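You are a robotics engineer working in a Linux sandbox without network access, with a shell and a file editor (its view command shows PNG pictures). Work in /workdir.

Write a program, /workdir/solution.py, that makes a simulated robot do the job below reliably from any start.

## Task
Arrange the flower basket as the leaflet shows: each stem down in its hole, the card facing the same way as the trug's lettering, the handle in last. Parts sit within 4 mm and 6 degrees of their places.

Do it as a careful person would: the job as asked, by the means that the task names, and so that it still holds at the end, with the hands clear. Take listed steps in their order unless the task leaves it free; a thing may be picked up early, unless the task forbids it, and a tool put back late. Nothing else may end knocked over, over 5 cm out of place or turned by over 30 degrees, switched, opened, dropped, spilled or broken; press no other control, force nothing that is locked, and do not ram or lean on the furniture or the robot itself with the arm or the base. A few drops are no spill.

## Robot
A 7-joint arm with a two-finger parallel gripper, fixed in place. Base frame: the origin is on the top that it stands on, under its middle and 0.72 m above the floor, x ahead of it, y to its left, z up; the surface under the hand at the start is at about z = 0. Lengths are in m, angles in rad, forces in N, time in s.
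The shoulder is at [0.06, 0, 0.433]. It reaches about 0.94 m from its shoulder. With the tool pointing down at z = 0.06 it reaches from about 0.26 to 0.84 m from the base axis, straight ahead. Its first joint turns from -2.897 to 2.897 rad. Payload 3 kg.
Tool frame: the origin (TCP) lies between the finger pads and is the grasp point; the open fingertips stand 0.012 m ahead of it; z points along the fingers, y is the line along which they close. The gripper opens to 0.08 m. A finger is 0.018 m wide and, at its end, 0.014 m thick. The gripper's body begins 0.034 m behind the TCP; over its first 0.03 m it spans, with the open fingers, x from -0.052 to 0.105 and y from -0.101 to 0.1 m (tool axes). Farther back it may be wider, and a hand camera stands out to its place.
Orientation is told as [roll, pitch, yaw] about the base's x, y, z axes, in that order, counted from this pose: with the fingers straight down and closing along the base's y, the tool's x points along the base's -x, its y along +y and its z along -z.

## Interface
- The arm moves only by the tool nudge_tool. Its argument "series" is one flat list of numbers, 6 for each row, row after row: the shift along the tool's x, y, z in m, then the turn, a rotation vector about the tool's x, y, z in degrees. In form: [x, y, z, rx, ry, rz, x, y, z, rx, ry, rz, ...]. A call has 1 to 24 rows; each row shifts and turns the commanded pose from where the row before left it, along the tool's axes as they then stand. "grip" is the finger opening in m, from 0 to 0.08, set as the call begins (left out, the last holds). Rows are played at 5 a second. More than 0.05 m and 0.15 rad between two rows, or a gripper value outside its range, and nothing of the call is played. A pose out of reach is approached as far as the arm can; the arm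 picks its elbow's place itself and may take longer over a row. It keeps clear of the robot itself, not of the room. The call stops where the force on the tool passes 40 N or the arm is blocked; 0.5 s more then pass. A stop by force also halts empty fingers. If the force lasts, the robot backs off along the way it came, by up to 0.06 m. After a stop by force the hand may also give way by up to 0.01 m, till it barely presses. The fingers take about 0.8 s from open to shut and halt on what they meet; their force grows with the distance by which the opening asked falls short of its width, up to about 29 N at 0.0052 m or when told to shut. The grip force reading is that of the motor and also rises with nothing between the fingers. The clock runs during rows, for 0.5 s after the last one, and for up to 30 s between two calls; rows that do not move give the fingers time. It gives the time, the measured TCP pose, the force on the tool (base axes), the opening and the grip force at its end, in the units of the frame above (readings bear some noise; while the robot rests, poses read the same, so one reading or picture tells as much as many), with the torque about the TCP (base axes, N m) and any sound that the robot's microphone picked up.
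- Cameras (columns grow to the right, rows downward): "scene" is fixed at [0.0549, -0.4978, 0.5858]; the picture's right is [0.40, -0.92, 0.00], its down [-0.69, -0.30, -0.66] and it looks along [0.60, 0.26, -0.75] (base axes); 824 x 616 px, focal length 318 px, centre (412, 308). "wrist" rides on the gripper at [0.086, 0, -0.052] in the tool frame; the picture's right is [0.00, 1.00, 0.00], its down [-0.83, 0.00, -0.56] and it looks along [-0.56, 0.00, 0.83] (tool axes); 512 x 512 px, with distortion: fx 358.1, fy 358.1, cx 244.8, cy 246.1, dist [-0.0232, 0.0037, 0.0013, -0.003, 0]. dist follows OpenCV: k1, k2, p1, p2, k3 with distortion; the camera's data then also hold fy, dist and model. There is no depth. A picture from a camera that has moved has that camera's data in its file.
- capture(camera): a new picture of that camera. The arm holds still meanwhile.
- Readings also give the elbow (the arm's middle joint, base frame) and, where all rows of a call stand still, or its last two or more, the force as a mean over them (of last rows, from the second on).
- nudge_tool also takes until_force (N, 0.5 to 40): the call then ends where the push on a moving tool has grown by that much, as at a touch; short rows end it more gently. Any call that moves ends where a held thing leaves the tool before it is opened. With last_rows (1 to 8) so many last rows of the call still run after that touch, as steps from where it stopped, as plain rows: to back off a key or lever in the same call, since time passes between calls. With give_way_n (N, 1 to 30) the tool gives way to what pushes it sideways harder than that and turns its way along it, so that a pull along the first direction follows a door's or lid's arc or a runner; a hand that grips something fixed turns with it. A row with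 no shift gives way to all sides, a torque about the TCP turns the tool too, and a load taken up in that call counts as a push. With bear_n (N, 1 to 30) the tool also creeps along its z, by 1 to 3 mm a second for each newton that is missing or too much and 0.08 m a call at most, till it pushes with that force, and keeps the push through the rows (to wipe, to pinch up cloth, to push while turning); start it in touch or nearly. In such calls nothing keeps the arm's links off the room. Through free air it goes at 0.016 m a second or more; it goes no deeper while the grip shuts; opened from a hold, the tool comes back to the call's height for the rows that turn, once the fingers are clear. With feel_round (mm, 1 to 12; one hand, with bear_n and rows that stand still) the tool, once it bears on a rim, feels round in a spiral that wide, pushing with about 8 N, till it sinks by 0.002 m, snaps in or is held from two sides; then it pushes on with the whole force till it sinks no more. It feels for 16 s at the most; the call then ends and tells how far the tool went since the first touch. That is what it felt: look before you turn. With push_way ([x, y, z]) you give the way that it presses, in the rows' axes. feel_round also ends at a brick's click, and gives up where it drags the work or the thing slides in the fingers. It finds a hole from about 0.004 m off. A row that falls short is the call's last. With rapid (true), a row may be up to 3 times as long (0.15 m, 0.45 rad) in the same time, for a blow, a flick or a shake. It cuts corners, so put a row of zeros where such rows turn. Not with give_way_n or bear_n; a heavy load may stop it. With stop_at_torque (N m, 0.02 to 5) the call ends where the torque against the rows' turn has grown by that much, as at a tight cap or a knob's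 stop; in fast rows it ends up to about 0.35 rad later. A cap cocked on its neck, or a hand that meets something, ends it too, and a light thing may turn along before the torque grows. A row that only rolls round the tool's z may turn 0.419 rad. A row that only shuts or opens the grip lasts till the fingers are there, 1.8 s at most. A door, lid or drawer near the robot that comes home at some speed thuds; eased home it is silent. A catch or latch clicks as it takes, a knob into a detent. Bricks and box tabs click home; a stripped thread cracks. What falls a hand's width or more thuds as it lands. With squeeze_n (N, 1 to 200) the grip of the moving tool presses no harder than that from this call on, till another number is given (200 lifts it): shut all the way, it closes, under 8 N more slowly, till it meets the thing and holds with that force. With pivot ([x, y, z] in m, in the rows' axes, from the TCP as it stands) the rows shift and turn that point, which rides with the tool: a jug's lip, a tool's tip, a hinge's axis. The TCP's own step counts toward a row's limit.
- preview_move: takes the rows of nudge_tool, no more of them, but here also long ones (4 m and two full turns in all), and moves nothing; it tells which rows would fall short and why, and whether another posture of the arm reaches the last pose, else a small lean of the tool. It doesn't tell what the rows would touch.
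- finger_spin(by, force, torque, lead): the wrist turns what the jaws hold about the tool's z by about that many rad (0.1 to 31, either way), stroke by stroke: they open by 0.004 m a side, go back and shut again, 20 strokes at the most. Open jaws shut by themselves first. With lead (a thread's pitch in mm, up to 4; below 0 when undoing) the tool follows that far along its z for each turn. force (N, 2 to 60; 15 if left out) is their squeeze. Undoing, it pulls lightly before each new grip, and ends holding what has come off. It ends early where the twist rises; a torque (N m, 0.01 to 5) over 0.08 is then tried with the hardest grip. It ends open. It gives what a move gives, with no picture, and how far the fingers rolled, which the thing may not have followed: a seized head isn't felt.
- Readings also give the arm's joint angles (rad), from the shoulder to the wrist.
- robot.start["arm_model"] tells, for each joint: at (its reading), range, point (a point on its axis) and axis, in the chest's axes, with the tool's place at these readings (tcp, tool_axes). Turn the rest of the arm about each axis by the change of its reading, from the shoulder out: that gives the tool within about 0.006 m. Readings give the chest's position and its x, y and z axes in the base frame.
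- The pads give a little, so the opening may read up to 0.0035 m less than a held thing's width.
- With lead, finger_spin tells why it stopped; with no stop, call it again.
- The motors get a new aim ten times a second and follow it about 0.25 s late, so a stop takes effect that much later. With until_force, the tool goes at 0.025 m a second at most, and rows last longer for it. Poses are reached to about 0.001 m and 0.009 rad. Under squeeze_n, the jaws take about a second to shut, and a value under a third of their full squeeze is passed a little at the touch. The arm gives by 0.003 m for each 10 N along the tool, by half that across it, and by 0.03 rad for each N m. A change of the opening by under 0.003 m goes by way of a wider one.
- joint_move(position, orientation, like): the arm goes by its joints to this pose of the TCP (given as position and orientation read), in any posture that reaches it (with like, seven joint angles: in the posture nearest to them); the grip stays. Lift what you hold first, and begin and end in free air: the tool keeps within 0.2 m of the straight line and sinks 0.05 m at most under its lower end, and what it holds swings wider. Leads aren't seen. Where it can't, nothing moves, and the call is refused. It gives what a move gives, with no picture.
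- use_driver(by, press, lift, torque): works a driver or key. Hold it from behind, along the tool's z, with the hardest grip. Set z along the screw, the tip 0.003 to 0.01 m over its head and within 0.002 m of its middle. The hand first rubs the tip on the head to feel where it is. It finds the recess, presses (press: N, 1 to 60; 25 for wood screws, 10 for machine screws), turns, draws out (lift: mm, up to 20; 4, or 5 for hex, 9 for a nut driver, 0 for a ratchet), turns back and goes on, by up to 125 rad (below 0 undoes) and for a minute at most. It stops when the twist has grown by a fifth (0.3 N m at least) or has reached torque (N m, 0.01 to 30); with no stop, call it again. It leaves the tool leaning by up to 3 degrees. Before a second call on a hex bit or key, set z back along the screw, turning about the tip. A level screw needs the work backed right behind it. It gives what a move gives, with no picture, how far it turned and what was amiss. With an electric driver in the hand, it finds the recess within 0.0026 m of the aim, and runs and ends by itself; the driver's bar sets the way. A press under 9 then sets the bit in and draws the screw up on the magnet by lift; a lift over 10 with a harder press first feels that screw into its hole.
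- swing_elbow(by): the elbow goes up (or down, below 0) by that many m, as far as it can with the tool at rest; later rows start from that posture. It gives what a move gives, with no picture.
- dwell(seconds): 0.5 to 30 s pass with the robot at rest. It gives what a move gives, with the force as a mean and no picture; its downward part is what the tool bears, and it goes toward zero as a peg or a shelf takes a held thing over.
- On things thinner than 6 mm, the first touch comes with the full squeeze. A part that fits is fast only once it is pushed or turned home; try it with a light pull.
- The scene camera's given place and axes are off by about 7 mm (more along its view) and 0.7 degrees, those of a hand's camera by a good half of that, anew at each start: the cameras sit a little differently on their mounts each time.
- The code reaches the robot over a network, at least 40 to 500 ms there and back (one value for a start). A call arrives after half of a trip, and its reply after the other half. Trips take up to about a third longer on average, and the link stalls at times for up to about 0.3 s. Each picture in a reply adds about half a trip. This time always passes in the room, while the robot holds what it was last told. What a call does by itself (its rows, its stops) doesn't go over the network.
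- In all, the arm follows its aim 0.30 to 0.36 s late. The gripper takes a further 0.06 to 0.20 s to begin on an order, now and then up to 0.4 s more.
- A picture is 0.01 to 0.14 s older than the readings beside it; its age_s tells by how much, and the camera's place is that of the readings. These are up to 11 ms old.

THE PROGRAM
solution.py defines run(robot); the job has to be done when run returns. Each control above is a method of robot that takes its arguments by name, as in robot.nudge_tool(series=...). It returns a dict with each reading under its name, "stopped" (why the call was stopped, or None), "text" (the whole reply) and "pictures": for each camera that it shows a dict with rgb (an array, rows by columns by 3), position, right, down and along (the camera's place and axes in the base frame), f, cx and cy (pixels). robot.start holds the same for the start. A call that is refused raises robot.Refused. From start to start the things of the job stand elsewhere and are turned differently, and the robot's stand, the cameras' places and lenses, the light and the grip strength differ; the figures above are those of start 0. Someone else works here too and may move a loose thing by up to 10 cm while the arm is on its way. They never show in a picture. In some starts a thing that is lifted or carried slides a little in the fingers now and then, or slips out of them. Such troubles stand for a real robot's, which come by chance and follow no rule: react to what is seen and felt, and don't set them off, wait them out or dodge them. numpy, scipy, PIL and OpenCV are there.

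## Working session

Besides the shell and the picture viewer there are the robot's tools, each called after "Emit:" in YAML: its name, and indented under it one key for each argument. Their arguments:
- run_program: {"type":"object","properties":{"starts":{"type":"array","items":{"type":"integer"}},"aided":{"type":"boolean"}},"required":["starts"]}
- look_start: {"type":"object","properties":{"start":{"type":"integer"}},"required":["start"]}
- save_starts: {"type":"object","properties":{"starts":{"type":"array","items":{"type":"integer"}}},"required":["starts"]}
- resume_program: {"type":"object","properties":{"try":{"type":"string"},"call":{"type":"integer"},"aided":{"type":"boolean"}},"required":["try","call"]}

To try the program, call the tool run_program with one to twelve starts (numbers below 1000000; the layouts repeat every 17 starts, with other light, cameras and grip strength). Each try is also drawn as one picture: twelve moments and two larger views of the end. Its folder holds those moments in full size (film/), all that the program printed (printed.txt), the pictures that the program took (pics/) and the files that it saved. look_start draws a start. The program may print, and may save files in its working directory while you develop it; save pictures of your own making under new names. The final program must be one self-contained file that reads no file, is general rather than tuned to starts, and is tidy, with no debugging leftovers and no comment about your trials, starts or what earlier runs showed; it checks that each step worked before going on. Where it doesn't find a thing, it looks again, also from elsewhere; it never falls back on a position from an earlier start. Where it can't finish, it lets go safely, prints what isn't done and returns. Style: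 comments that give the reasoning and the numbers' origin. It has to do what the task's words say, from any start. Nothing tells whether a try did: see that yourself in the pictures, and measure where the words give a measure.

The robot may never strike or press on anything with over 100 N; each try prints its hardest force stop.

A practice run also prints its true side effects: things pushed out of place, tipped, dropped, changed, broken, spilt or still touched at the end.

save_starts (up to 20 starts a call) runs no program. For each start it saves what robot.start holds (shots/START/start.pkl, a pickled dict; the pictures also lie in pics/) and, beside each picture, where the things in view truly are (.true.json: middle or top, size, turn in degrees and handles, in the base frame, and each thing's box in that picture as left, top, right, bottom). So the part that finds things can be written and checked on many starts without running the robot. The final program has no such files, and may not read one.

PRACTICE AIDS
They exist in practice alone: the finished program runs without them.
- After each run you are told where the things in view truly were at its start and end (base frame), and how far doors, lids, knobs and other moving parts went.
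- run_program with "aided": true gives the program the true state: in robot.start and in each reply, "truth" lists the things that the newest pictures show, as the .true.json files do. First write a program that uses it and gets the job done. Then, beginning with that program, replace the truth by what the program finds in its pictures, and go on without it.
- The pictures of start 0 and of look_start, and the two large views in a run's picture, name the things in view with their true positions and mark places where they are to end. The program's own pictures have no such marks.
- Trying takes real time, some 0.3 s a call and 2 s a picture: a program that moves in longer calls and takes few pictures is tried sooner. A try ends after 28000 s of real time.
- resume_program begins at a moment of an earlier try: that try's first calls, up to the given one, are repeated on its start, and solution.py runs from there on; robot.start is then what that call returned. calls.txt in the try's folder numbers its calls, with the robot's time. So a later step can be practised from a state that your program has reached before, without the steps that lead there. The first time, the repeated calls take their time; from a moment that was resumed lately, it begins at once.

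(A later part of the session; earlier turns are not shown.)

```bash
cd /workdir; wc -l parts/*; cat dev/mk.sh dev/lg.sh; cat dev/x_run.py; cat dev/ed.py
```

```text
    14 parts/00_head.py
   116 parts/10_geometry.py
   159 parts/20_clearance.py
   409 parts/30_arm.py
   116 parts/40_picture.py
    44 parts/50_table.py
    53 parts/60_look.py
   218 parts/65_things.py
   124 parts/70_fit.py
   160 parts/72_search.py
    47 parts/75_room.py
   383 parts/80_world.py
    97 parts/82_basket.py
   290 parts/85_plan.py
    73 parts/88_gauge.py
   243 parts/90_hand.py
   194 parts/95_job.py
    13 parts/99_run.py
  2753 total
#!/bin/bash
# usage: mk.sh [extra files]  -> solution.py from parts + extras
cd /workdir; cat parts/*.py "$@" > solution.py; python3 -c "import ast;ast.parse(open('solution.py').read())" && wc -l solution.py
#!/bin/bash
# condensed log
grep -v "START\|FINAL\|guesses\|sweep\|gauge other" runs/$1/log.txt | sed -E 's/ z\[[^]]*\]//g; s/(stays) <[^>]*> /\1 /; s/(gauge) <[^>]*> /\1 /; s/  +/ /g; s/; the commanded po//; s/stopped nudge_tool stopped in/stop/; s/the force on the tool changed by as much as was asked/touch/' | cut -c1-${2:-200}

def nm(h):
    H=h.tool; lean=np.degrees(np.arccos(np.clip(-H[2,2],-1,1)))*(1 if H[2,0]<1e-6 else -1)
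    return ('rim' if abs(H[2,1])>0.95 else '%d'%round(lean))+'/w%.0f/z%.0f/o%.0f%s'%(1000*h.width,1000*h.point[2],1000*h.opening,'R'*h.rough)
def _key(start): return '%.4f %.4f %.3f'%(start['position'][0],start['position'][1],start['pictures']['wrist']['f'])
def run(robot):
    robot=_Spy(robot); job=Job(robot); world=job.world
    try:
        C=_pickle.loads(_CACHE).get(_key(robot.start)) if '_CACHE' in globals() else None
        if C:
            K={k.name:k for k in (*PARTS,TRUG,RACK,BOARD,LEAFLET)}
            world.things=[Thing(K[n],np.array(f)) for n,f in C['things']]; world.walls=Shape([(np.array(a),np.array(b)) for a,b in C['walls']]); world.unseen=0.08
            job.eyes.wrist.error=np.array(C['error']); job.eyes.wrist.balance=np.array(C['balance'])
        else:
            world.survey(); _dump(world,'world.pkl')
        for t in world.things: note('START',t)
        job.build()
    except Exception as e: note(_tb.format_exc()); print('EXC',repr(e)[:100])
    try: job.finish()
    except Exception as e: note(_tb.format_exc()); print('EXC2',repr(e)[:100])
    for t in world.things: note('FINAL',t)
    note('cpu',_time.process_time())
    print('undone',len(job.basket.undone()) if world.all_of(TRUG) else 12,'cpu %.0f'%_time.process_time(),'calls',_S['calls'])
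    _dump(world,'end.pkl')
def sub(f,a,b,n=1):
    f=f if '/' in f else '/workdir/parts/'+f
    s=open(f).read(); assert a in s,(f,a); open(f,'w').write(s.replace(a,b) if n==0 else s.replace(a,b,n))
def between(f,a,b,new):
    f=f if '/' in f else '/workdir/parts/'+f
    s=open(f).read(); i=s.index(a); j=len(s) if b is None else s.index(b,i); open(f,'w').write(s[:i]+new+s[j:])
```

```bash
cd /workdir; cat parts/85_plan*
```

```text
# ---------------------------------------------------------------------------------------------
# Holds: the ways in which the fingers can take each kind of thing.
# ---------------------------------------------------------------------------------------------

# In the thing's frame: the tool, and the point that is gripped. Then the width between the shut
# fingers, the opening to come with, and a cost for how much less sure this hold is than the
# best. A rough hold serves only to move a thing aside. Last, the squeeze to take it with.
Hold = namedtuple("Hold", "tool point width opening cost rough squeeze", defaults=(FULL,))


def backed(tools, by):
    return tools @ pose((0, 0, -by))


def hold_at(point, width, opening, cost, lean=0, roll=0, turn=0, depth=0.0, rough=False):
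    """A hold on a point that lies depth ahead of the TCP. From above and closing along y, the
    tool is turned about z, rolled about x and then leans about its own y (degrees); a positive
    lean lowers the camera. The pads end 12 mm ahead of the TCP, so depth costs more and more."""
    turn, roll, lean = np.radians((turn, roll, lean))
    rotation = spin(turn * UP) @ spin((roll, 0, 0)) @ spin((0, -lean, 0)) @ TOOL_DOWN
    return Hold(backed(pose(point, rotation), depth), np.array(point, float), width, opening,
                cost + 8000 * depth ** 2, rough)


def flower_holds(kind, stems, tips):
    """Across the head; across the stem at some heights, and roughly at some near the tip; and on
    the head's rim, with the fingertips just short of the calyx, gently or it pops out."""
    low, high, radius = kind.drum
    head, holds = (0, 0, (low + high) / 2), []
    for lean, side in itertools.product((0, 20, 35, 45, 55, 65, 75, 90, 105, 120, 135), (1, -1)):
        holds += [hold_at(head, 2 * radius, 2 * radius + spare, 0.004 * lean + 35 * (0.016 - spare),
                          side * lean, depth=depth, rough=lean > 90)
                  for depth in (0, 0.004, 0.008, 0.011)[:3 + (kind is LAVENDER)] for spare in (0.016, 0.008)]
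        holds += [hold_at((0, 0, z), 2 * STEM, opening, 0.2 + 0.004 * lean + 35 * (0.02 - opening),
                          side * lean, depth=depth, rough=lean > 105 or z in tips)
                  for z in (stems + tips) * (lean > 50) for depth in (0.003, 0.008) for opening in (0.02, 0.012)]
    depth, cost = max(0.0195, radius - 0.001), 2.2 if kind in ROSES else 1.6
    return holds + [hold_at(head, high - low, high - low + spare, cost - 8000 * depth ** 2 + 35 * (0.016 - spare),
                            roll=roll, depth=depth, rough=True)._replace(squeeze=GENTLE)
                    for roll in (90, -90) for spare in (0.016, 0.008) if kind is not LAVENDER]


def brick_holds():
    """Across its top edge: the trug's sides come up to 20 mm under that."""
    return [hold_at((x, 0, 0.054), 0.054, opening, 12 * abs(x) + 0.01 * abs(lean) + 30 * (OPEN - opening),
                    lean, depth=depth)
            for x in (0, -0.025, 0.025, -0.05, 0.05, -0.07, 0.07) for depth in (0, 0.007)
            for lean in (0, -12, 12, -24, 24, -36, 36, -50, 50) for opening in (OPEN, 0.066)]


def card_holds():
    """By its edges or by its faces."""
    return [hold_at((0, -0.0013, 0.066), width, width + 0.018, cost + 0.004 * abs(lean), side * lean,
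                    turn=turn + half, depth=depth)
            for width, turn, cost in ((0.04, 90, 0), (0.0026, 0, 0.3)) for half in (0, 180)
            for lean in (0, 9, 16, 25, 35, 45, 60, 75) for side in (1, -1) for depth in (0, 0.006, 0.011)]


def handle_holds():
    """On its wrap. Rolled about the bar, the camera sees past the bar to the far leg."""
    return [hold_at((0, 0, BAR_Z), 2 * WRAP, 0.04, 0.5 * (roll == 0) + 0.008 * abs(roll) + 0.01 * abs(lean),
                    lean, roll, depth=depth)
            for roll in (0, -20, 20, -35, 35, -50, 50, -65, 65, -80, 80, -90, 90)
            for lean in (0, -15, 15, -30, 30) for depth in (0, 0.004, 0.008)]


def self_clear(kind, holds):
    """The holds in which only the pads touch the thing."""
    itself = Obstacles([kind.shape])
    return [hold for hold in holds if itself.hand_gap(hold.tool[None], hand_boxes(hold.opening), 0.001) > -0.001]


HOLDS = {kind: self_clear(kind, holds) for kind, holds in {
    **{rose: flower_holds(rose, (0.034,), (0.014,)) for rose in ROSES},
    DAISY: flower_holds(DAISY, (0.05, 0.072), (0.03,)),
    SUNFLOWER: flower_holds(SUNFLOWER, (0.07, 0.1), (0.04,)), LAVENDER: flower_holds(LAVENDER, (0.07,), ()),
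    BRICK: brick_holds(), CARD: card_holds(), HANDLE: handle_holds()}.items()}
# A card that lies flat is too thin to aim at: the fingers stop over its edges and feel for the table.
OVER_FLAT_CARD = [hold_at((0, -0.0013, 0.063), 0.04, 0.054, 0.03 * (90 - lean) - 6000 * depth ** 2, side * lean,
                          turn=turn, depth=depth)
                  for turn in (90, 270) for lean in (90, 75) for side in (1, -1) for depth in (0.014, 0.017)]


def lies_flat(thing):
    return thing.kind is CARD and abs(thing.frame[2, 1]) > 0.95


def unseen_tip(hold):
    """A cost for holds in which the camera cannot check the tip that is to find a hole: it sees
    from 0 to 69 degrees off the tool's z, and the head hides what lies behind it."""
    eye = carry(hold.tool, (0.086, 0, -0.052))
    x, _, z = -eye @ hold.tool[:3, :3]
    return 0.7 * (not 0.03 < np.arctan2(-x, z) < 1.15 or norm(eye[:2]) < 0.25 * eye[2])


# ---------------------------------------------------------------------------------------------
# Planning: choosing a hold with which a thing can be both picked up and set where it is to go.
# ---------------------------------------------------------------------------------------------

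# The tool's poses before, at and after a pick or a setting down, and the posture at the first.
Move = namedtuple("Move", "cost joints stops")
BACK_OFF, HOVER, RELEASE = 0.06, 0.052, 0.009
ROOMY = 0.005  # a gap that costs nothing


def twins(kind, frame):
    """The frames that stand for the same pose of a thing. A flower's begin with y level."""
    if kind in FLOWERS:
        level, third = across(frame[:3, 2])
        return pose(frame[:3, 3], np.column_stack([-third, level, frame[:3, 2]]) @ yaws(15))
    return frame @ pose(rotation=yaws(360 if kind is CARD else 180))


def narrowest(ways, openings, obstacles, least=0.0):
    """The hand's narrowest gap along each of some ways, up to ROOMY. Once it is under least, the
    rest of a way is left out."""
    gaps, openings = np.full(len(ways[0]), ROOMY), np.broadcast_to(openings, len(ways[0]))
    for opening, way in itertools.product(np.unique(openings), ways):
        left = (gaps > least) & (openings == opening)
        if left.any():
            gaps[left] = np.minimum(gaps[left], obstacles.hand_gap(way[left], hand_boxes(opening), ROOMY))
    return gaps


def tightness(gaps):
    return np.where(gaps > 0, 100 * (ROOMY - gaps), np.inf)


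def workable(tools, least=0.0):
    """A quick first test: the shut hand is over the table, the fingers point no more than 20
    degrees upward, and the wrist, 0.21 m behind them, is within the arm's 0.8 m."""
    middles, halves, room = hand_boxes(0.01)
    lowest = tools[:, 2, :3] @ middles.T - np.abs(tools[:, 2, :3]) @ halves.T - room
    return (tools[:, 2, 3] + lowest.min(1) > least) & (tools[:, 2, 2] < 0.35) \
        & (norm(carry(tools, (0, 0, -0.21)) - (0.06, 0, 0.433)) < 0.795)


def moves(arm, tools, costs, stops_of, obstacles, most):
    """Yields the index and the Move of poses that the arm can work at, the cheaper ones first.
    For an index, stops_of gives the stops with the arm as it is on coming and on going, or None."""
    order = cheapest(costs)[:most]
    for first in range(0, len(order), 40):
        batch = order[first:first + 40]
        joints, strain = arm.reachable(tools[batch], obstacles, effort=0.02)
        for best in cheapest(costs[batch] + strain)[:20]:
            stops, coming, going = stops_of(batch[best])
            if stops is None:
                continue
            ends = [arm.follows(joints[best], [stops[1], end], obstacles) for end in stops[::2]]
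            if all(posture is not None and next(each.exits(posture, end, obstacles), None)
                   for each, posture, end in zip((coming, going), ends, stops[::2])):
                yield batch[best], Move(costs[batch[best]] + strain[best], ends[0], stops)


def turned(point, axis, angles):
    """The motions that turn things about a line."""
    return pose(point, spin(np.multiply.outer(angles, axis))) @ pose(-point)


def grips(thing, rough):
    """Pairs of a hold and the tool's pose for it on a thing where it is, with or without the rough
    ones. Fingers may also come askew, by up to 45 degrees and with a wider opening, at the card's
    faces or, roughly, at a flower that lies. They swing a thin thing into line as they shut. By
    its edges they may tip the card over the 4 degrees of play in its hole, for 2 cm more reach."""
    frames, found, is_flower = twins(thing.kind, thing.frame), [], thing.kind in FLOWERS
    for hold in OVER_FLAT_CARD if lies_flat(thing) else HOLDS[thing.kind]:
        if hold.rough and not rough:
            continue
        point, thin = carry(thing.frame, hold.point), hold.width < 0.015
        askew = rough and not thing.upright and hold.opening - hold.width < 0.01 if is_flower \
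            else thing.kind is CARD and thin
        for angle in (0, 0.38, -0.38, 0.76, -0.76)[:5 if askew else 1]:
            wider = (0.022 if hold.width < 0.025 else 0.008) * np.tan(abs(angle))
            own = hold._replace(opening=round(hold.opening + wider, 3), cost=hold.cost + 1.5 * abs(angle))
            tools = turned(point, UP, angle) @ frames @ hold.tool
            for frame, tool in zip(*(each[workable(tools, -0.004)] for each in (frames, tools))):
                found.append((own if thin or not angle else own._replace(tool=inverse(frame) @ tool, rough=True), tool))
        if thing.kind is CARD and thing.upright and not thin:
            tools = turned(thing.frame[:3, 3] + HOLE_DEPTH / 2 * UP, thing.frame[:3, 1], (-0.07, 0.07)) @ thing.frame @ hold.tool
            found += [(hold._replace(cost=hold.cost + 1, squeeze=GENTLE), tool) for tool in tools[workable(tools)]]
    return found


def varied(thing, pairs, obstacles):
    """For a thing in a tight corner: holds that lie between the listed ones, by small random
    changes to those that come nearest to fitting."""
    chance, found = np.random.default_rng(0), []
    tools, openings = np.array([tool for _, tool in pairs]), [hold.opening for hold, _ in pairs]
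    gaps = narrowest([tools], openings, obstacles, -1)
    for index in np.argsort([0.003 * hold.cost for hold, _ in pairs] - gaps)[:60]:
        hold, tool = pairs[index]
        is_flower, point = thing.kind in FLOWERS, carry(thing.frame, hold.point)
        for lean, roll, swing, side, depth in chance.uniform(-1, 1, (40, 5)):
            change = turned(carry(inverse(hold.tool), hold.point), (0, 1, 0), 0.13 * lean) \
                @ pose((0.005 * side, 0, 0.002 * depth))
            swung = turned(point, UP, 0.15 * swing * is_flower) \
                @ turned(point, thing.frame[:3, 2], 0.13 * roll * is_flower)
            found.append((hold._replace(tool=hold.tool @ change, cost=hold.cost + 0.2), swung @ tool @ change))
    return found


def approaches(thing, tools, openings, obstacles):
    """For each pose the direction that the open hand best comes from, and a cost. That is along
    the fingers if it can be; their gap is a slot, so it may also be aslant."""
    itself, costs, comes = Obstacles([thing.shape()]), np.full(len(tools), np.inf), np.zeros((len(tools), 3))
    own = np.flatnonzero(workable(tools))
    own = own[narrowest([tools[own]], openings[own], obstacles) > 0]
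    for direction in -np.concatenate([cone(0), cone(0.5, count=8), cone(1.1, count=2)]):
        slant = 0.5 * np.arccos(-direction[2])
        left = own[costs[own] > slant + 0.3]
        come = tools[left, :3, :3] @ direction
        ways = [shifted(tools[left], by * come) for by in (BACK_OFF, 0.02, 0, 0.008, 0.04)]
        cost = tightness(narrowest(ways, openings[left], obstacles)) + slant
        clear = np.flatnonzero(cost < costs[left])
        clear = clear[narrowest([way[clear] for way in ways], openings[left[clear]], itself, -0.001) > -0.001]
        costs[left[clear]], comes[left[clear]] = cost[clear], come[clear]
    return comes, costs


def picks(arm, thing, pairs, obstacles, extra=lambda hold: 0):
    """Yields holds with the Move that picks a thing up in them; extra gives each a further cost."""
    holds, tools = [hold for hold, _ in pairs], np.reshape([tool for _, tool in pairs], (-1, 4, 4))
    comes, costs = approaches(thing, tools, np.array([hold.opening for hold in holds]), obstacles)
    costs += 1.5 * np.abs(tools[:, 2, 1]) * (not thing.upright)  # best with both fingers equally low
    for index in np.flatnonzero(np.isfinite(costs)):
        costs[index] += holds[index].cost + extra(holds[index])
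    touching = min(obstacles.load_gap(thing.frame[None], thing.balls(thing.frame))[0], 0)

    def stops_of(index):
        """What stands in a hole leaves straight up, by 5 mm more than the hole is deep; anything
        else may also leave as the hand came. It may not run into more than it touches now."""
        tool, hold = tools[index], holds[index]
        load = Thing(thing.kind, inverse(hold.tool)).balls(np.eye(4))
        in_hole = thing.upright and thing.kind is not BRICK
        for leave in [0.033 * UP] if in_hole else [0.04 * UP, BACK_OFF * comes[index]]:
            way = shifted(tool, np.linspace(0, 1, 5)[:, None] * leave)
            if leave[2] > 0.01 and obstacles.hand_gap(way, hand_boxes(hold.width)).min() > 0 \
                    and obstacles.load_gap(way, load).min() > touching - 0.003:
                return ([shifted(tool, BACK_OFF * comes[index]), tool, way[-1]],
                        arm.holding(hold.opening, NO_BALLS), arm.holding(hold.width, load))
        return None, None, None

    for index, move in moves(arm, tools, costs, stops_of, obstacles, 480):
        yield holds[index], move


def setting(goals, grasp, width, obstacles):
    """The tool's poses that bring a thing held at grasp to each of some goals, and their costs."""
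    tools = goals @ grasp
    costs, own = np.full(len(tools), np.inf), workable(tools)
    if width < 0.005:  # a head that drops on fingers that held its stem is dragged along by them
        own &= (goals[:, 2, 2] < 0.7) | (goals[:, 2, 3] < goals[:, 2, 3].min(initial=1) + 0.001)
    ways = [backed(tools[own], by) for by in (0, 0.015, 0.04)] + [shifted(tools[own], up * UP) for up in (0.02, HOVER)]
    costs[own] = tightness(narrowest(ways, min(width + RELEASE, OPEN), obstacles))
    return tools, costs


def best_setting(arm, kind, goals, costs, grasp, width, obstacles):
    """The Move that sets a thing held at grasp at the best of some goals, or None."""
    tools, tight = setting(goals, grasp, width, obstacles)
    arms = arm.holding(width, Thing(kind, np.eye(4)).balls(grasp)), arm.holding(width + RELEASE, NO_BALLS)

    def stops_of(index):
        return [shifted(tools[index], HOVER * UP), tools[index], backed(tools[index], 0.04)], *arms

    return next((move for _, move in moves(arm, tools, costs + tight, stops_of, obstacles, 120)), None)


def best_transfer(arm, thing, pairs, goals, costs, obstacles, extra):
    """The cost, the hold and the pick that serve best to bring a thing to one of some goals, or
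    None. Of the first three holds that work at both ends it takes the cheapest."""
    rough, settings, found = {}, {}, []

    def at_goal(hold):
        key = hold.tool.tobytes()
        if key not in rough:
            rough[key] = (costs + setting(goals, hold.tool, hold.width, obstacles)[1]).min()
        return rough[key] + extra(hold)

    for hold, pick in itertools.islice(picks(arm, thing, pairs, obstacles, at_goal), 40):
        key = hold.tool.tobytes()
        if key not in settings:
            settings[key] = best_setting(arm, thing.kind, goals, costs, hold.tool, hold.width, obstacles)
            if settings[key]:
                found.append((pick.cost - rough[key] + settings[key].cost, hold, pick))
        if len(found) > 2 or found and pick.cost > found[0][0] + 0.3:
            break
    return min(found, key=lambda each: each[0], default=None)
```

```bash
cd /workdir; cat parts/90_hand*
```

```text
# ---------------------------------------------------------------------------------------------
# The hand: picking up, setting in and laying down.
# ---------------------------------------------------------------------------------------------

TOUCH = 4  # N: well over the force reading's noise of 1 N, and harmless to foam and wire


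class Feeler:
    """Works out where a hole is from the heights at which a tip lands round it: on the chamfer it
    lands the deeper the nearer it is. Offsets are along and across the way in which a held thing
    can slide between the pads; the camera measures that way to 2.5 mm, the other to 1 mm."""

    STEP = 0.0004

    def __init__(self, slot):
        self.slot = slot
        self.x, self.y, self.z = np.meshgrid(*(np.arange(-count, count + 1) * self.STEP for count in (25, 12, 15)),
                                             indexing="ij")
        self.odds = (1 + ((self.x / 0.0025) ** 2 + (self.y / 0.001) ** 2 + (self.z / 0.002) ** 2) / 4) ** -3

    def best(self):
        """The offset at which the tip is most likely to go in."""
        odds = ndimage.gaussian_filter(self.odds.sum(2), 0.6 * self.slot.play / self.STEP, mode="constant")
        at = np.unravel_index(odds.argmax(), odds.shape)
        return np.array([self.x[at][0], self.y[at][0]])

    def landed(self, offset, depth):
        off = np.hypot(self.x - offset[0], self.y - offset[1])
        misfit = (np.maximum(self.slot.chamfer - off, 0) + self.z - depth) / 0.0005
        self.odds *= (0.03 + ramp(off, self.slot.play, 0.001)) * (1 + misfit ** 2 / 4) ** -2.5


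class Hand:
    """Handles one thing at a time, and raises a Mishap where a step is not as it should be."""

    def __init__(self, arm, eyes, world):
        self.arm, self.eyes, self.world = arm, eyes, world
        self.hold = self.grasp = None  # grasp: the tool's pose in the held thing's frame
        self.gripped = 0.0             # the width that the fingers read when they took it
        self.doubted = np.zeros(6)     # the two ends of the last thing that seemed to have moved

    def _carry(self, thing, grasp):
        self.world.held, self.grasp = thing, grasp
        own = inverse(grasp) if thing else None
        self.arm.load = Thing(thing.kind, own).balls(np.eye(4)) if thing else NO_BALLS
        self.eyes.held = [carry(own, part.points) for part in thing.kind.parts] if thing else []

    def keep(self):
        """Makes sure that the held thing is still between the fingers."""
        if self.world.held and self.arm.width < 0.3 * self.gripped:
            name = self.world.held.kind.name
            self._carry(None, None)
            raise Mishap(f"the {name} slipped out", self.arm.tool[:3, 3])

    def _go(self, joints, stops):
        """Goes to the first of some stops, in a posture from which the arm can follow the rest;
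        tells whether it could."""
        arm, obstacles = self.arm, self.world.obstacles()
        for attempt in range(4):
            legs = arm.route(joints, stops[0], obstacles, stops[1:], strain=0.3 + attempt)
            arrived = legs is not None and arm.travel(legs, obstacles)
            self.keep()
            if arrived and arm.follows(arm.joints, stops, obstacles) is not None:
                return True
            note("go failed", legs is not None, arrived, arm.joints, joints)
            if legs is None and attempt:
                break
            if legs is None or arm.stopped:
                arm.withdraw(obstacles, 0.2)
                self.keep()
        return False

    # -- Picking up ----------------------------------------------------------------------------

    def _check(self, thing):
        """Makes sure that a thing has not been moved. One picture may mislead, so it is overruled
        if a search has since found the thing at the same place again."""
        ends = np.append(thing.frame[:3, 3], thing.anchor)
        if not self.world.stays(thing, [self.eyes.snap()]) and norm(ends - self.doubted) > 0.005:
            self.doubted = ends
            self.world.things.remove(thing)
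            raise Mishap(f"the {thing.kind.name} is no longer where it was", thing.anchor)

    def pick(self, thing, hold, move):
        arm, world, name = self.arm, self.world, thing.kind.name
        arm.withdraw(world.obstacles())
        arm.grip(hold.opening)
        if not self._go(move.joints, move.stops):
            raise Mishap(f"the arm found no way to the {name}")
        planned = thing.frame
        self._check(thing)
        before, at, after = thing.frame @ inverse(planned) @ np.array(move.stops)
        self.eyes.pictures.clear()
        if arm.line(before, shifted(at, 0.2 * (before - at)[:3, 3]), step=0.005, rest=0, until_force=TOUCH):
            arm.line(at, step=0.0025, until_force=TOUCH)
        reached = gap_between(at, arm.tool)[0] < 0.004
        if reached and lies_flat(thing) and not arm.stopped:
            arm.shift(-0.01 * UP, step=0.0005, until_force=TOUCH)
        off = inverse(at) @ arm.tool
        note("reached", thing, np.round(1000 * off[:3, 3], 1), arm.force)
        # The pads give by up to 3.5 mm, and a chenille head squeezes to under half its width.
        if not reached or not 0.2 * hold.width < arm.grip(0, hold.squeeze) < hold.width + 0.003:
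            note("no grip", arm.width)
            arm.grip(hold.opening)
            arm.line(before, step=0.01)
            world.things.remove(thing)
            raise Mishap(f"the fingers did not get the {name}", thing.anchor)
        note("gripped", arm.width, hold.width)
        world.things.remove(thing)
        self.hold, self.gripped = hold, arm.width
        self._carry(thing, hold.tool @ pose(off[:3, 3] * (1, 0, 1)))  # the fingers centre it
        free = arm.line(shifted(arm.aim, (after - at)[:3, 3]), step=0.004, until_force=3 * TOUCH)
        self.keep()
        if not free:
            self.let_go(arm.tool @ inverse(self.grasp))
            raise Mishap(f"the {name} did not come free", thing.anchor)
        if hold.squeeze < FULL and not hold.rough:
            arm.grip(0)
        arm.withdraw(world.obstacles())
        self.keep()

    def _gauge(self):
        """Takes a picture, and measures in it how the held thing sits; tells whether that is sure."""
        arm, picture = self.arm, self.eyes.shoot()
        thing = Thing(self.world.held.kind, arm.tool @ inverse(self.grasp))
        middles, halves, _ = hand_boxes(arm.width, body=False)
        fingers = Obstacles([Shape(list(zip(arm.tool @ pose(middles), halves)))])
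        gauge = gauge_flower if thing.kind in FLOWERS else gauge_rigid
        pivot = pose(self.hold.point, self.grasp[:3, :3])
        frame, sure = gauge(thing, pivot, picture, fingers)
        change = inverse(thing.frame @ pivot) @ frame @ pivot
        note("gauge", thing, Thing(thing.kind, frame), np.round(1000 * change[:3, 3], 1), np.round(np.degrees(turn_of(change[:3, :3])), 1), arm.width)
        self._carry(self.world.held, inverse(frame) @ arm.tool)
        self.eyes.keep(picture)
        return sure

    # -- Setting down --------------------------------------------------------------------------

    def let_go(self, frame):
        """Opens the fingers just enough, and draws them back; the thing is then taken to be at frame."""
        arm, thing = self.arm, self.world.held
        arm.grip(self.hold.width + RELEASE)
        self._carry(None, None)
        arm.line(backed(arm.aim, 0.04), step=0.008, until_force=2 * TOUCH)
        thing.frame = frame
        self.world.things.append(thing)
        self.eyes.pictures.clear()

    def _plan(self, goals, costs):
        move = best_setting(self.arm, self.world.held.kind, goals, costs, self.grasp, self.hold.width,
                            self.world.obstacles())
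        if move is None:
            raise Mishap(f"there is no room to set the {self.world.held.kind.name} down as it is held")
        return move

    def _show(self, move):
        """Gauges the held thing close to where it is to go, with none of the other things behind
        its lower end and, if that can be, with the trug in view. Tells whether the gauge is sure."""
        arm, hover, kind = self.arm, move.stops[0], self.world.held.kind
        obstacles, screens = self.world.obstacles(), self.world.screens()
        offsets = np.concatenate([length * cone(0, 0.6, 1.1, count=8) for length in (0.04, 0.08, 0.13)])
        tools = shifted(hover, offsets)
        gaps = np.minimum(obstacles.hand_gap(tools, hand_boxes(arm.width)), obstacles.load_gap(tools, arm.load))
        costs = np.where(gaps > 0.008, 4 * norm(offsets) + 20 * np.maximum(0.03 - gaps, 0), np.inf)
        probes = lattice(0, 0, np.linspace(-0.015, 0.03, 10)) if kind in STEMS else kind.marks[-1][1]
        trug = carry(self.world.one(TRUG).frame, TRUG.marks[0][1])
        for index in np.flatnonzero(np.isfinite(costs)):
            points, eye = carry(tools[index] @ inverse(self.grasp), probes), carry(tools[index], self.eyes.mount[:3, 3])
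            behind = points + np.geomspace(0.01, 0.5, 30)[:, None, None] * unit(points - eye)
            costs[index] += 3 * (screens.point_gap(behind).min(0) < 0.005).mean() \
                - (2 if kind is BRICK else 0.5) * self.eyes.in_view(tools[index], trug)
        for index in cheapest(costs)[:8]:
            joints = arm.follows(move.joints, [hover, tools[index]], obstacles)
            if joints is not None:
                self._go(joints, [tools[index], *move.stops])
                break
        self.eyes.pictures.clear()
        return self._gauge()

    def set_in(self, basket, slot):
        """Brings the held thing over a slot, feels it in, and lets go. If the basket seems to have
        moved, or the thing does not go in, it takes a closer look and tries again."""
        for attempt in range(3):
            if attempt:
                self.world.review(basket.goal(slot)[:3, 3])
                self.keep()
            sure = self._show(self._plan(*basket.goals(slot)))
            move = self._plan(*basket.goals(slot))
            if not self._go(move.joints, move.stops):
                continue
            own = inverse(basket.goal(slot)) @ move.stops[1] @ inverse(self.grasp)
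            self.eyes.snap()
            if (basket.stays(self.eyes.pictures) or attempt) and self._feel_in(slot, basket.goal(slot) @ own, own[2, 3], sure):
                return self.let_go(basket.goal(slot) @ shifted(own, -own[2, 3] * UP))
        raise Mishap(f"the {slot.kind.name} did not go into its place")

    def _feel_in(self, slot, goal, short, sure):
        """Lowers the held thing to a goal that is short of home; tells whether it went in. Where
        it lands on the rim, it is lifted and tried where the hole is then likeliest. A tip that
        the camera is not sure of may miss the brick altogether, so it must touch the hole's bottom."""
        arm, feeler, tip = self.arm, Feeler(slot), inverse(self.grasp)[:3, 3]
        along, mouth = across(arm.tool[:3, 1])[0], goal[:3, 3] + (slot.depth - short) * UP
        axes = np.array([along, np.cross(UP, along), -UP])
        clear, probing = 0.005, not sure and short < 0.001
        for _ in range(6):
            above = shifted(goal @ self.grasp, feeler.best() @ axes[:2] + (slot.depth - short + clear) * UP)
            if arm.line(above, step=0.005, until_force=slot.push):
                arm.trim(above, tip)
                note("above", Thing(slot.kind, arm.tool @ inverse(self.grasp)))
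                for way, step, rest in ((clear + 0.006, 0.001, 0), (slot.depth - short - 0.006, 0.002, 1), (0.007, 0.001, 1))[:2 + probing]:
                    if not arm.shift(-way * UP, step=step, rest=rest, until_force=slot.push):
                        break
            self.keep()
            *offset, depth = axes @ (carry(arm.tool, tip) - mouth)
            note("felt", Thing(slot.kind, arm.tool @ inverse(self.grasp)), np.round(1000 * np.array(offset), 1), "depth", 1000 * depth, "of", slot.depth - short, arm.force, probing, bool(arm.stopped))
            # The chamfers end 4 mm down, and the height in the fingers is good to about 3 mm.
            if depth > (0.009 if slot.kind in STEMS else slot.depth - 0.008):
                if not probing or arm.stopped and depth > slot.depth - 0.005:
                    return True
                break
            if depth < -0.008:
                break  # something else is in the way
            feeler.landed(offset, depth)
            clear = max(0.003, 0.003 - depth)
            arm.shift((clear + depth) * UP, step=0.005, rest=0)
        arm.line(shifted(goal @ self.grasp, (slot.depth - short + 0.02) * UP), step=0.008)
        return False

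    def put_down(self, goals, costs):
        """Sets the held thing on the table at the best of some goals, and finds how it came to rest."""
        arm, world, thing = self.arm, self.world, self.world.held
        move = self._plan(goals, costs)
        if not self._go(move.joints, move.stops):
            raise Mishap(f"the arm found no way to put the {thing.kind.name} down")
        if arm.line(shifted(move.stops[1], 0.008 * UP), step=0.005, until_force=TOUCH):
            arm.line(move.stops[1], step=0.001, until_force=TOUCH)
        self.keep()
        self.let_go(move.stops[1] @ inverse(self.grasp))
        if not world.confirm(thing):
            world.things.remove(thing)
            raise Mishap(f"the {thing.kind.name} is not where it was put", thing.anchor)
```

```bash
cd /workdir; cat parts/95_job* parts/99_run* parts/82_basket*
```

```text
# ---------------------------------------------------------------------------------------------
# The job: which part goes next, and what has to be moved first.
# ---------------------------------------------------------------------------------------------

EASY = 2.2  # a transfer that costs more is so awkward that laying the flower down anew is safer
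TRIES = 10  # for each of the leaflet's places
DROP = 0.008  # where the fingers would touch the table first, they let go of a flower this high


def resting(kind, yaw):
    """How a flower comes to lie on the table, with its head over the origin."""
    return lying(kind, np.zeros(3), yaw, tip_floor=None if kind in ROSES else 0)


class Job:
    def __init__(self, robot):
        self.arm = Arm(robot)
        self.eyes = Eyes(robot, self.arm)
        self.world = World(self.arm, self.eyes)
        self.basket, self.hand = Basket(self.world), Hand(self.arm, self.eyes, self.world)
        self.laid = Counter()  # how often each flower has been laid down anew
        self.failed = []       # the tool's poses in the picks that went wrong

    # -- Choosing ------------------------------------------------------------------------------

    def grips(self, thing, rough):
        """The grips of a thing. One failure may be chance; with more, grips like it cost much more."""
        pairs = grips(thing, rough)
        tools, counts = np.reshape([tool for _, tool in pairs], (-1, 4, 4)), np.zeros(len(pairs))
        for failed in self.failed * bool(pairs):
            length, angle = gap_between(failed, tools)
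            counts += (length < 0.03) & (angle < 0.3)
        return [(hold._replace(cost=hold.cost + 0.3 * count ** 2), tool) for (hold, tool), count in zip(pairs, counts)]

    def transfer(self, thing, slot, vary=False):
        """The cost, the hold and the pick that bring a thing straight to a slot, or None."""
        obstacles, pairs = self.world.obstacles(thing), self.grips(thing, rough=False)
        if vary and pairs:
            pairs = varied(thing, pairs, obstacles)
        return pairs and best_transfer(self.arm, thing, pairs, *self.basket.goals(slot), obstacles,
                                       lambda hold: unseen_tip(hold) * (thing.kind in STEMS))

    def any_pick(self, thing, obstacles, to_lay=False):
        """A hold and a pick, however rough, that get a thing off its place, or None; if asked,
        one in which the hand stays over the table as it lays the thing down."""
        pairs = self.grips(thing, rough=True)
        if to_lay:
            frames = twins(thing.kind, shifted(resting(thing.kind, 0), (0.5, 0, DROP)))
            pairs = [(hold, tool) for hold, tool in pairs if workable(frames @ hold.tool, 0.001).any()]
        return pairs and (next(picks(self.arm, thing, pairs, obstacles), None)
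                          or next(picks(self.arm, thing, varied(thing, pairs, obstacles), obstacles), None))

    def resting_places(self, kind, avoid=()):
        """Frames in which a flower can be laid on free table and be taken again with a good hold,
        and their costs. Only the table between the base and the things is sure to be there."""
        world, axes = self.world, self.world.one(LEAFLET).frame
        known = carry(inverse(axes), np.vstack([np.zeros(3)] + [thing.points for thing in world.things]))
        low, high = known.min(0)[:2] + 0.02, known.max(0)[:2] - 0.02
        spots = carry(axes, lattice(*(np.arange(a, b, 0.025) for a, b in zip(low, high)), 0))
        obstacles = Obstacles(world.obstacles().shapes + self.basket.to_come())
        around = Obstacles(obstacles.shapes[1:])  # all but the table
        spots = spots[(around.point_gap(spots + 0.01 * UP) > 0.035) & (np.abs(norm(spots) - 0.55) < 0.27)]
        balls = Thing(kind, np.eye(4)).balls(np.eye(4))[::3]
        usual = hold_at(np.mean(kind.drum[:2]) * UP, 0, 2 * kind.drum[2] + 0.016, 0, lean=45)
        goals, goal_costs = [], []
        # The hold decides which headings the arm can serve, so each heading offers its best places.
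        for yaw in np.arange(12) * np.pi / 6:
            frames = shifted(resting(kind, yaw), spots)
            tips = carry(inverse(axes), frames[:, :3, 3])[:, :2]
            frames = frames[((tips > low) & (tips < high)).all(1)]
            tools, free = frames @ usual.tool, around.load_gap(frames, balls)
            gaps = np.minimum(*(around.hand_gap(backed(tools, by), hand_boxes(usual.opening)) for by in (0, BACK_OFF)))
            costs = np.where((free > 0.015) & (gaps > 0.008), 15 * (0.06 - free) + 20 * np.maximum(0.03 - gaps, 0), np.inf)
            for place in avoid:
                costs += 10 * np.maximum(0.3 - norm((frames[:, :3, 3] - place)[:, :2]), 0)
            own = cheapest(costs)[:75:3]
            costs = costs[own] + (self.arm.reachable(tools[own], obstacles, effort=0)[1] if len(own) else 0)
            for best, (height, extra) in itertools.product(cheapest(costs)[:4], ((0.001, 0), (DROP, 1))):
                goals += list(twins(kind, shifted(frames[own[best]], height * UP)))
                goal_costs += [costs[best] + extra] * (len(goals) - len(goal_costs))
        return np.reshape(goals, (-1, 4, 4)), np.array(goal_costs)

    # -- Doing ---------------------------------------------------------------------------------

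    @contextlib.contextmanager
    def holding(self, thing, hold, move):
        """Picks a thing up; the pick counts as failed unless all that follows it goes well."""
        self.failed.append(move.stops[1])
        self.hand.pick(thing, hold, move)
        yield
        self.failed.pop()

    def lay_anew(self, thing, avoid=(), depth=0):
        """Moves a flower to free table, and before it one that is in its way; tells whether it could."""
        found = self.any_pick(thing, self.world.obstacles(thing), to_lay=True)
        if found:
            note("LAY ANEW", thing, nm(found[0]), found[1].cost)
            with self.holding(thing, *found):
                self.hand.put_down(*self.resting_places(thing.kind, avoid))
            self.laid[thing] += 1
            return True
        return depth < 2 and self.make_way(thing, avoid, depth)

    def make_way(self, thing, avoid=(), depth=0):
        """Moves the nearest flower without which a thing can be picked up; tells whether it could."""
        near = sorted((other for other in self.basket.loose(*FLOWERS)
                       if other is not thing and norm(other.middle - thing.middle) < 0.3),
                      key=lambda other: norm(other.middle - thing.middle))
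        for group in [[other] for other in near[:4]] + [near]:
            if group and self.any_pick(thing, self.world.obstacles(thing, *group)):
                return any(self.lay_anew(other, (*avoid, thing.middle), depth + 1) for other in group)
        return False

    def save_hemmed_in(self):
        """Moves the flowers that the growing basket would put out of reach."""
        world, basket = self.world, self.basket
        for thing in basket.loose(*FLOWERS):
            if not self.laid[thing] and Obstacles([world.one(TRUG).shape()]).point_gap(thing.points).min() < 0.2:
                last = [slot for slot in STEPS if slot.kind is thing.kind][-1]
                now = world.obstacles(thing)
                if not self.any_pick(thing, Obstacles(now.shapes + basket.to_come(last))) and self.any_pick(thing, now):
                    self.lay_anew(thing)

    def advance(self, slot):
        """Fills a slot, or does one thing that brings that nearer."""
        world, loose = self.world, self.basket.loose(slot.kind)
        if not loose:
            raise Mishap(f"no {slot.kind.name} was found", world.one(TRUG).anchor)
        # A fallen card or handle may have to go by way of its block.
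        fallen = slot.kind in STANDS and not loose[0].upright
        for goal, vary in itertools.product([slot, STANDS[slot.kind]] if fallen else [slot], (False, True)):
            plans = [(*plan, thing) for thing in loose for plan in [self.transfer(thing, goal, vary)] if plan]
            cost, hold, pick, thing = min(plans, key=lambda plan: plan[0], default=(np.inf, None, None, None))
            note("PLAN", goal.name, cost, thing, hold and nm(hold))
            if cost > EASY and slot.kind in FLOWERS and not (thing and self.laid[thing]) \
                    and any(self.lay_anew(each) for each in sorted(loose, key=self.laid.__getitem__)):
                return
            if plans:
                with self.holding(thing, hold, pick):
                    self.hand.set_in(self.basket, goal)
                return self.basket.inspect(thing)
        if not any(self.make_way(thing) for thing in loose):
            raise Mishap(f"the {slot.kind.name} is out of the hand's reach", loose[0].anchor)

    def empty_hand(self):
        """Puts back what a mishap has left in the hand."""
        self.hand.keep()
        thing = self.world.held
        if thing and thing.kind in STANDS:
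            self.hand.set_in(self.basket, STANDS[thing.kind])
        elif thing:
            back = twins(thing.kind, thing.frame)
            goals, costs = self.resting_places(thing.kind) if thing.kind in FLOWERS else (back[:0], [])
            self.hand.put_down(np.concatenate([goals, back]), np.append(costs, [10] * len(back)))

    def build(self):
        """Takes the leaflet's steps in their order; a part that has come out again goes back first."""
        tries, checked, places, begun = Counter(), None, (), False
        while True:
            try:
                for place in places:
                    self.world.review(place)
                places, undone = (), self.basket.undone()
                tries[tuple(undone[:1])] += 1
                if max(tries.values()) > TRIES:
                    raise Trouble("a step failed too often")
                self.empty_hand()
                if not begun:
                    self.save_hemmed_in()
                    begun = True
                # The whole basket is checked before the handle closes it, and again at the end.
                if len(undone) < 2 and checked != undone:
                    checked = undone
                    self.basket.inspect(*[self.basket.filling(each) for each in STEPS if each not in undone])
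                elif undone:
                    self.advance(undone[0])
                else:
                    return
            except Mishap as mishap:
                print(f"Trying again: {mishap}.")
                note("MISHAP", mishap)
                places = mishap.places

    def finish(self):
        """Leaves the hand empty and clear of everything."""
        for _ in range(2):
            with contextlib.suppress(Mishap, Trouble):
                self.empty_hand()
        if self.world.held:  # with no better place for it, it goes down till it touches
            self.arm.shift(-self.arm.lowest(self.arm.aim) * UP, step=0.005, until_force=TOUCH)
            self.hand.let_go(self.arm.tool @ inverse(self.hand.grasp))
        self.arm.withdraw(self.world.obstacles(), 0.25)


def run(robot):
    job = Job(robot)
    try:
        job.world.survey()
        job.build()
    except (Trouble, robot.Refused) as trouble:
        print(f"Giving up: {trouble}.")
    finally:
        job.finish()
    undone = job.basket.undone() if job.world.all_of(TRUG) else STEPS
    print("Not done: " + "; ".join(slot.name for slot in undone) if undone else "The basket is arranged.")


# ---------------------------------------------------------------------------------------------
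# The basket: the leaflet's steps, and whether they are done.
# ---------------------------------------------------------------------------------------------

# A part's place in the trug's frame; how deep it sits there; how far off the middle it still
# goes in, and how far off it still lands on the chamfer; and the push (N) that tells a landing.
Slot = namedtuple("Slot", "name kind place depth play chamfer push")
STEMS = (CARD, *FLOWERS)


def hole(kind, column, row):
    name = f"{kind.name} in hole {column + 3} of the {'back' if row > 0 else 'front'} row"
    place = (column * HOLE_PITCH, row * HOLE_ROW, TRUG_FLOOR + BRICK_TOP - HOLE_DEPTH)
    # A soft head gives way in the fingers, so that its stem slides in from farther off.
    return Slot(name, kind, place, HOLE_DEPTH, 0.0012 if kind is CARD else 0.0025, 0.0042, 5)


# The leaflet: the brick; red, pink, card, pink, red in front; lavender, daisy, sunflower, daisy,
# lavender behind; the handle. Within a row, what is lower or more hemmed in goes first.
STEPS = (Slot("brick in the trug", BRICK, (0, 0, TRUG_FLOOR), 0.038, 0.0016, 0.0028, 5),
         hole(CARD, 0, -1), hole(PINK_ROSE, -1, -1), hole(PINK_ROSE, 1, -1),
         hole(RED_ROSE, -2, -1), hole(RED_ROSE, 2, -1),
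         hole(DAISY, -1, 1), hole(DAISY, 1, 1), hole(SUNFLOWER, 0, 1),
         hole(LAVENDER, -2, 1), hole(LAVENDER, 2, 1),
         Slot("handle in the trug", HANDLE, (0, 0, 0.022), 0.028, 0.0012, 0.004, 6))
# The blocks on the handle board, where the card and the handle can stand to be taken anew.
STANDS = {kind: Slot(f"{kind.name} in its block", kind, place, HOLE_DEPTH, 0.0012, 0.004, 5)
          for kind, place in HOMES.items()}


class Basket:
    def __init__(self, world):
        self.world = world

    def goal(self, slot):
        """A part's frame when it is home. The brick has some play, so its holes go by itself."""
        if slot in STANDS.values():
            return self.world.one(BOARD).frame @ pose(slot.place)
        trug = self.world.one(TRUG).frame
        brick = self.filling(STEPS[0]) if slot.kind in STEMS else None
        if not brick:
            return trug @ pose(slot.place)
        frame = brick.frame if brick.frame[:3, 0] @ trug[:3, 0] > 0 else brick.frame @ HALF_TURN
        return pose(carry(frame, slot.place - TRUG_FLOOR * UP), trug[:3, :3])

    def goals(self, slot):
        """Frames at which the fingers may let go of a part, and their costs. A stem that is 10 mm
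        into its hole drops home by itself, which leaves the hand more room; the card could turn."""
        goal = self.goal(slot)
        frames = goal @ pose(rotation=yaws(15)) if slot is STANDS[CARD] else twins(slot.kind, goal)
        shorts = {0: 0, 0.007: 0.15, 0.014: 0.4} if slot.kind in FLOWERS else {0: 0}
        return (np.concatenate([shifted(frames, short * UP) for short in shorts]),
                np.repeat(list(shorts.values()), len(frames)))

    def filling(self, slot):
        """The thing that is home in a slot, or None. The task allows 4 mm and 6 degrees. A flower
        is judged by its head: in its hole it leans by 4 degrees at most, or 10 mm."""
        goal = self.goal(slot)
        for thing in self.world.all_of(slot.kind):
            if slot.kind in FLOWERS:
                home = thing.upright and norm((thing.anchor - Thing(slot.kind, goal).anchor) * (0.5, 0.5, 1)) < 0.006
            else:
                length, angle = gap_between(thing.frame, twins(slot.kind, goal))
                home = length[0] < 0.004 and angle.min() < np.radians(5.5)
            if home:
                return thing
        return None

    def undone(self):
        return [slot for slot in STEPS if not self.filling(slot)]

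    def loose(self, *kinds):
        home = [self.filling(slot) for slot in STEPS]
        return [thing for thing in self.world.all_of(*kinds) if thing not in home]

    def to_come(self, before=None):
        """The shapes of the parts that are still to be set in, up to a slot."""
        return [Thing(slot.kind, self.goal(slot)).shape()
                for slot in itertools.takewhile(lambda slot: slot is not before, self.undone())]

    def stays(self, pictures):
        """Whether the trug and its brick are where they were; small changes are taken up."""
        world = self.world
        return all(world.stays(thing, pictures) for thing in (world.one(TRUG), self.filling(STEPS[0])) if thing)

    def inspect(self, *things):
        """Looks at parts that have been set in, and measures those that have a way to face."""
        world, place = self.world, self.world.one(TRUG).anchor
        all_views = [world.near_views(thing, 1 if thing.kind in FLOWERS else 2) for thing in things]
        if not self.stays(showing(world.eyes.pictures, place)[:4]):
            raise Mishap("the trug is no longer where it was", place)
        for thing, views in zip(things, all_views):
            if not world.stays(thing, views):
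                world.things.remove(thing)
                raise Mishap(f"the {thing.kind.name} is not in its place", thing.anchor)
```

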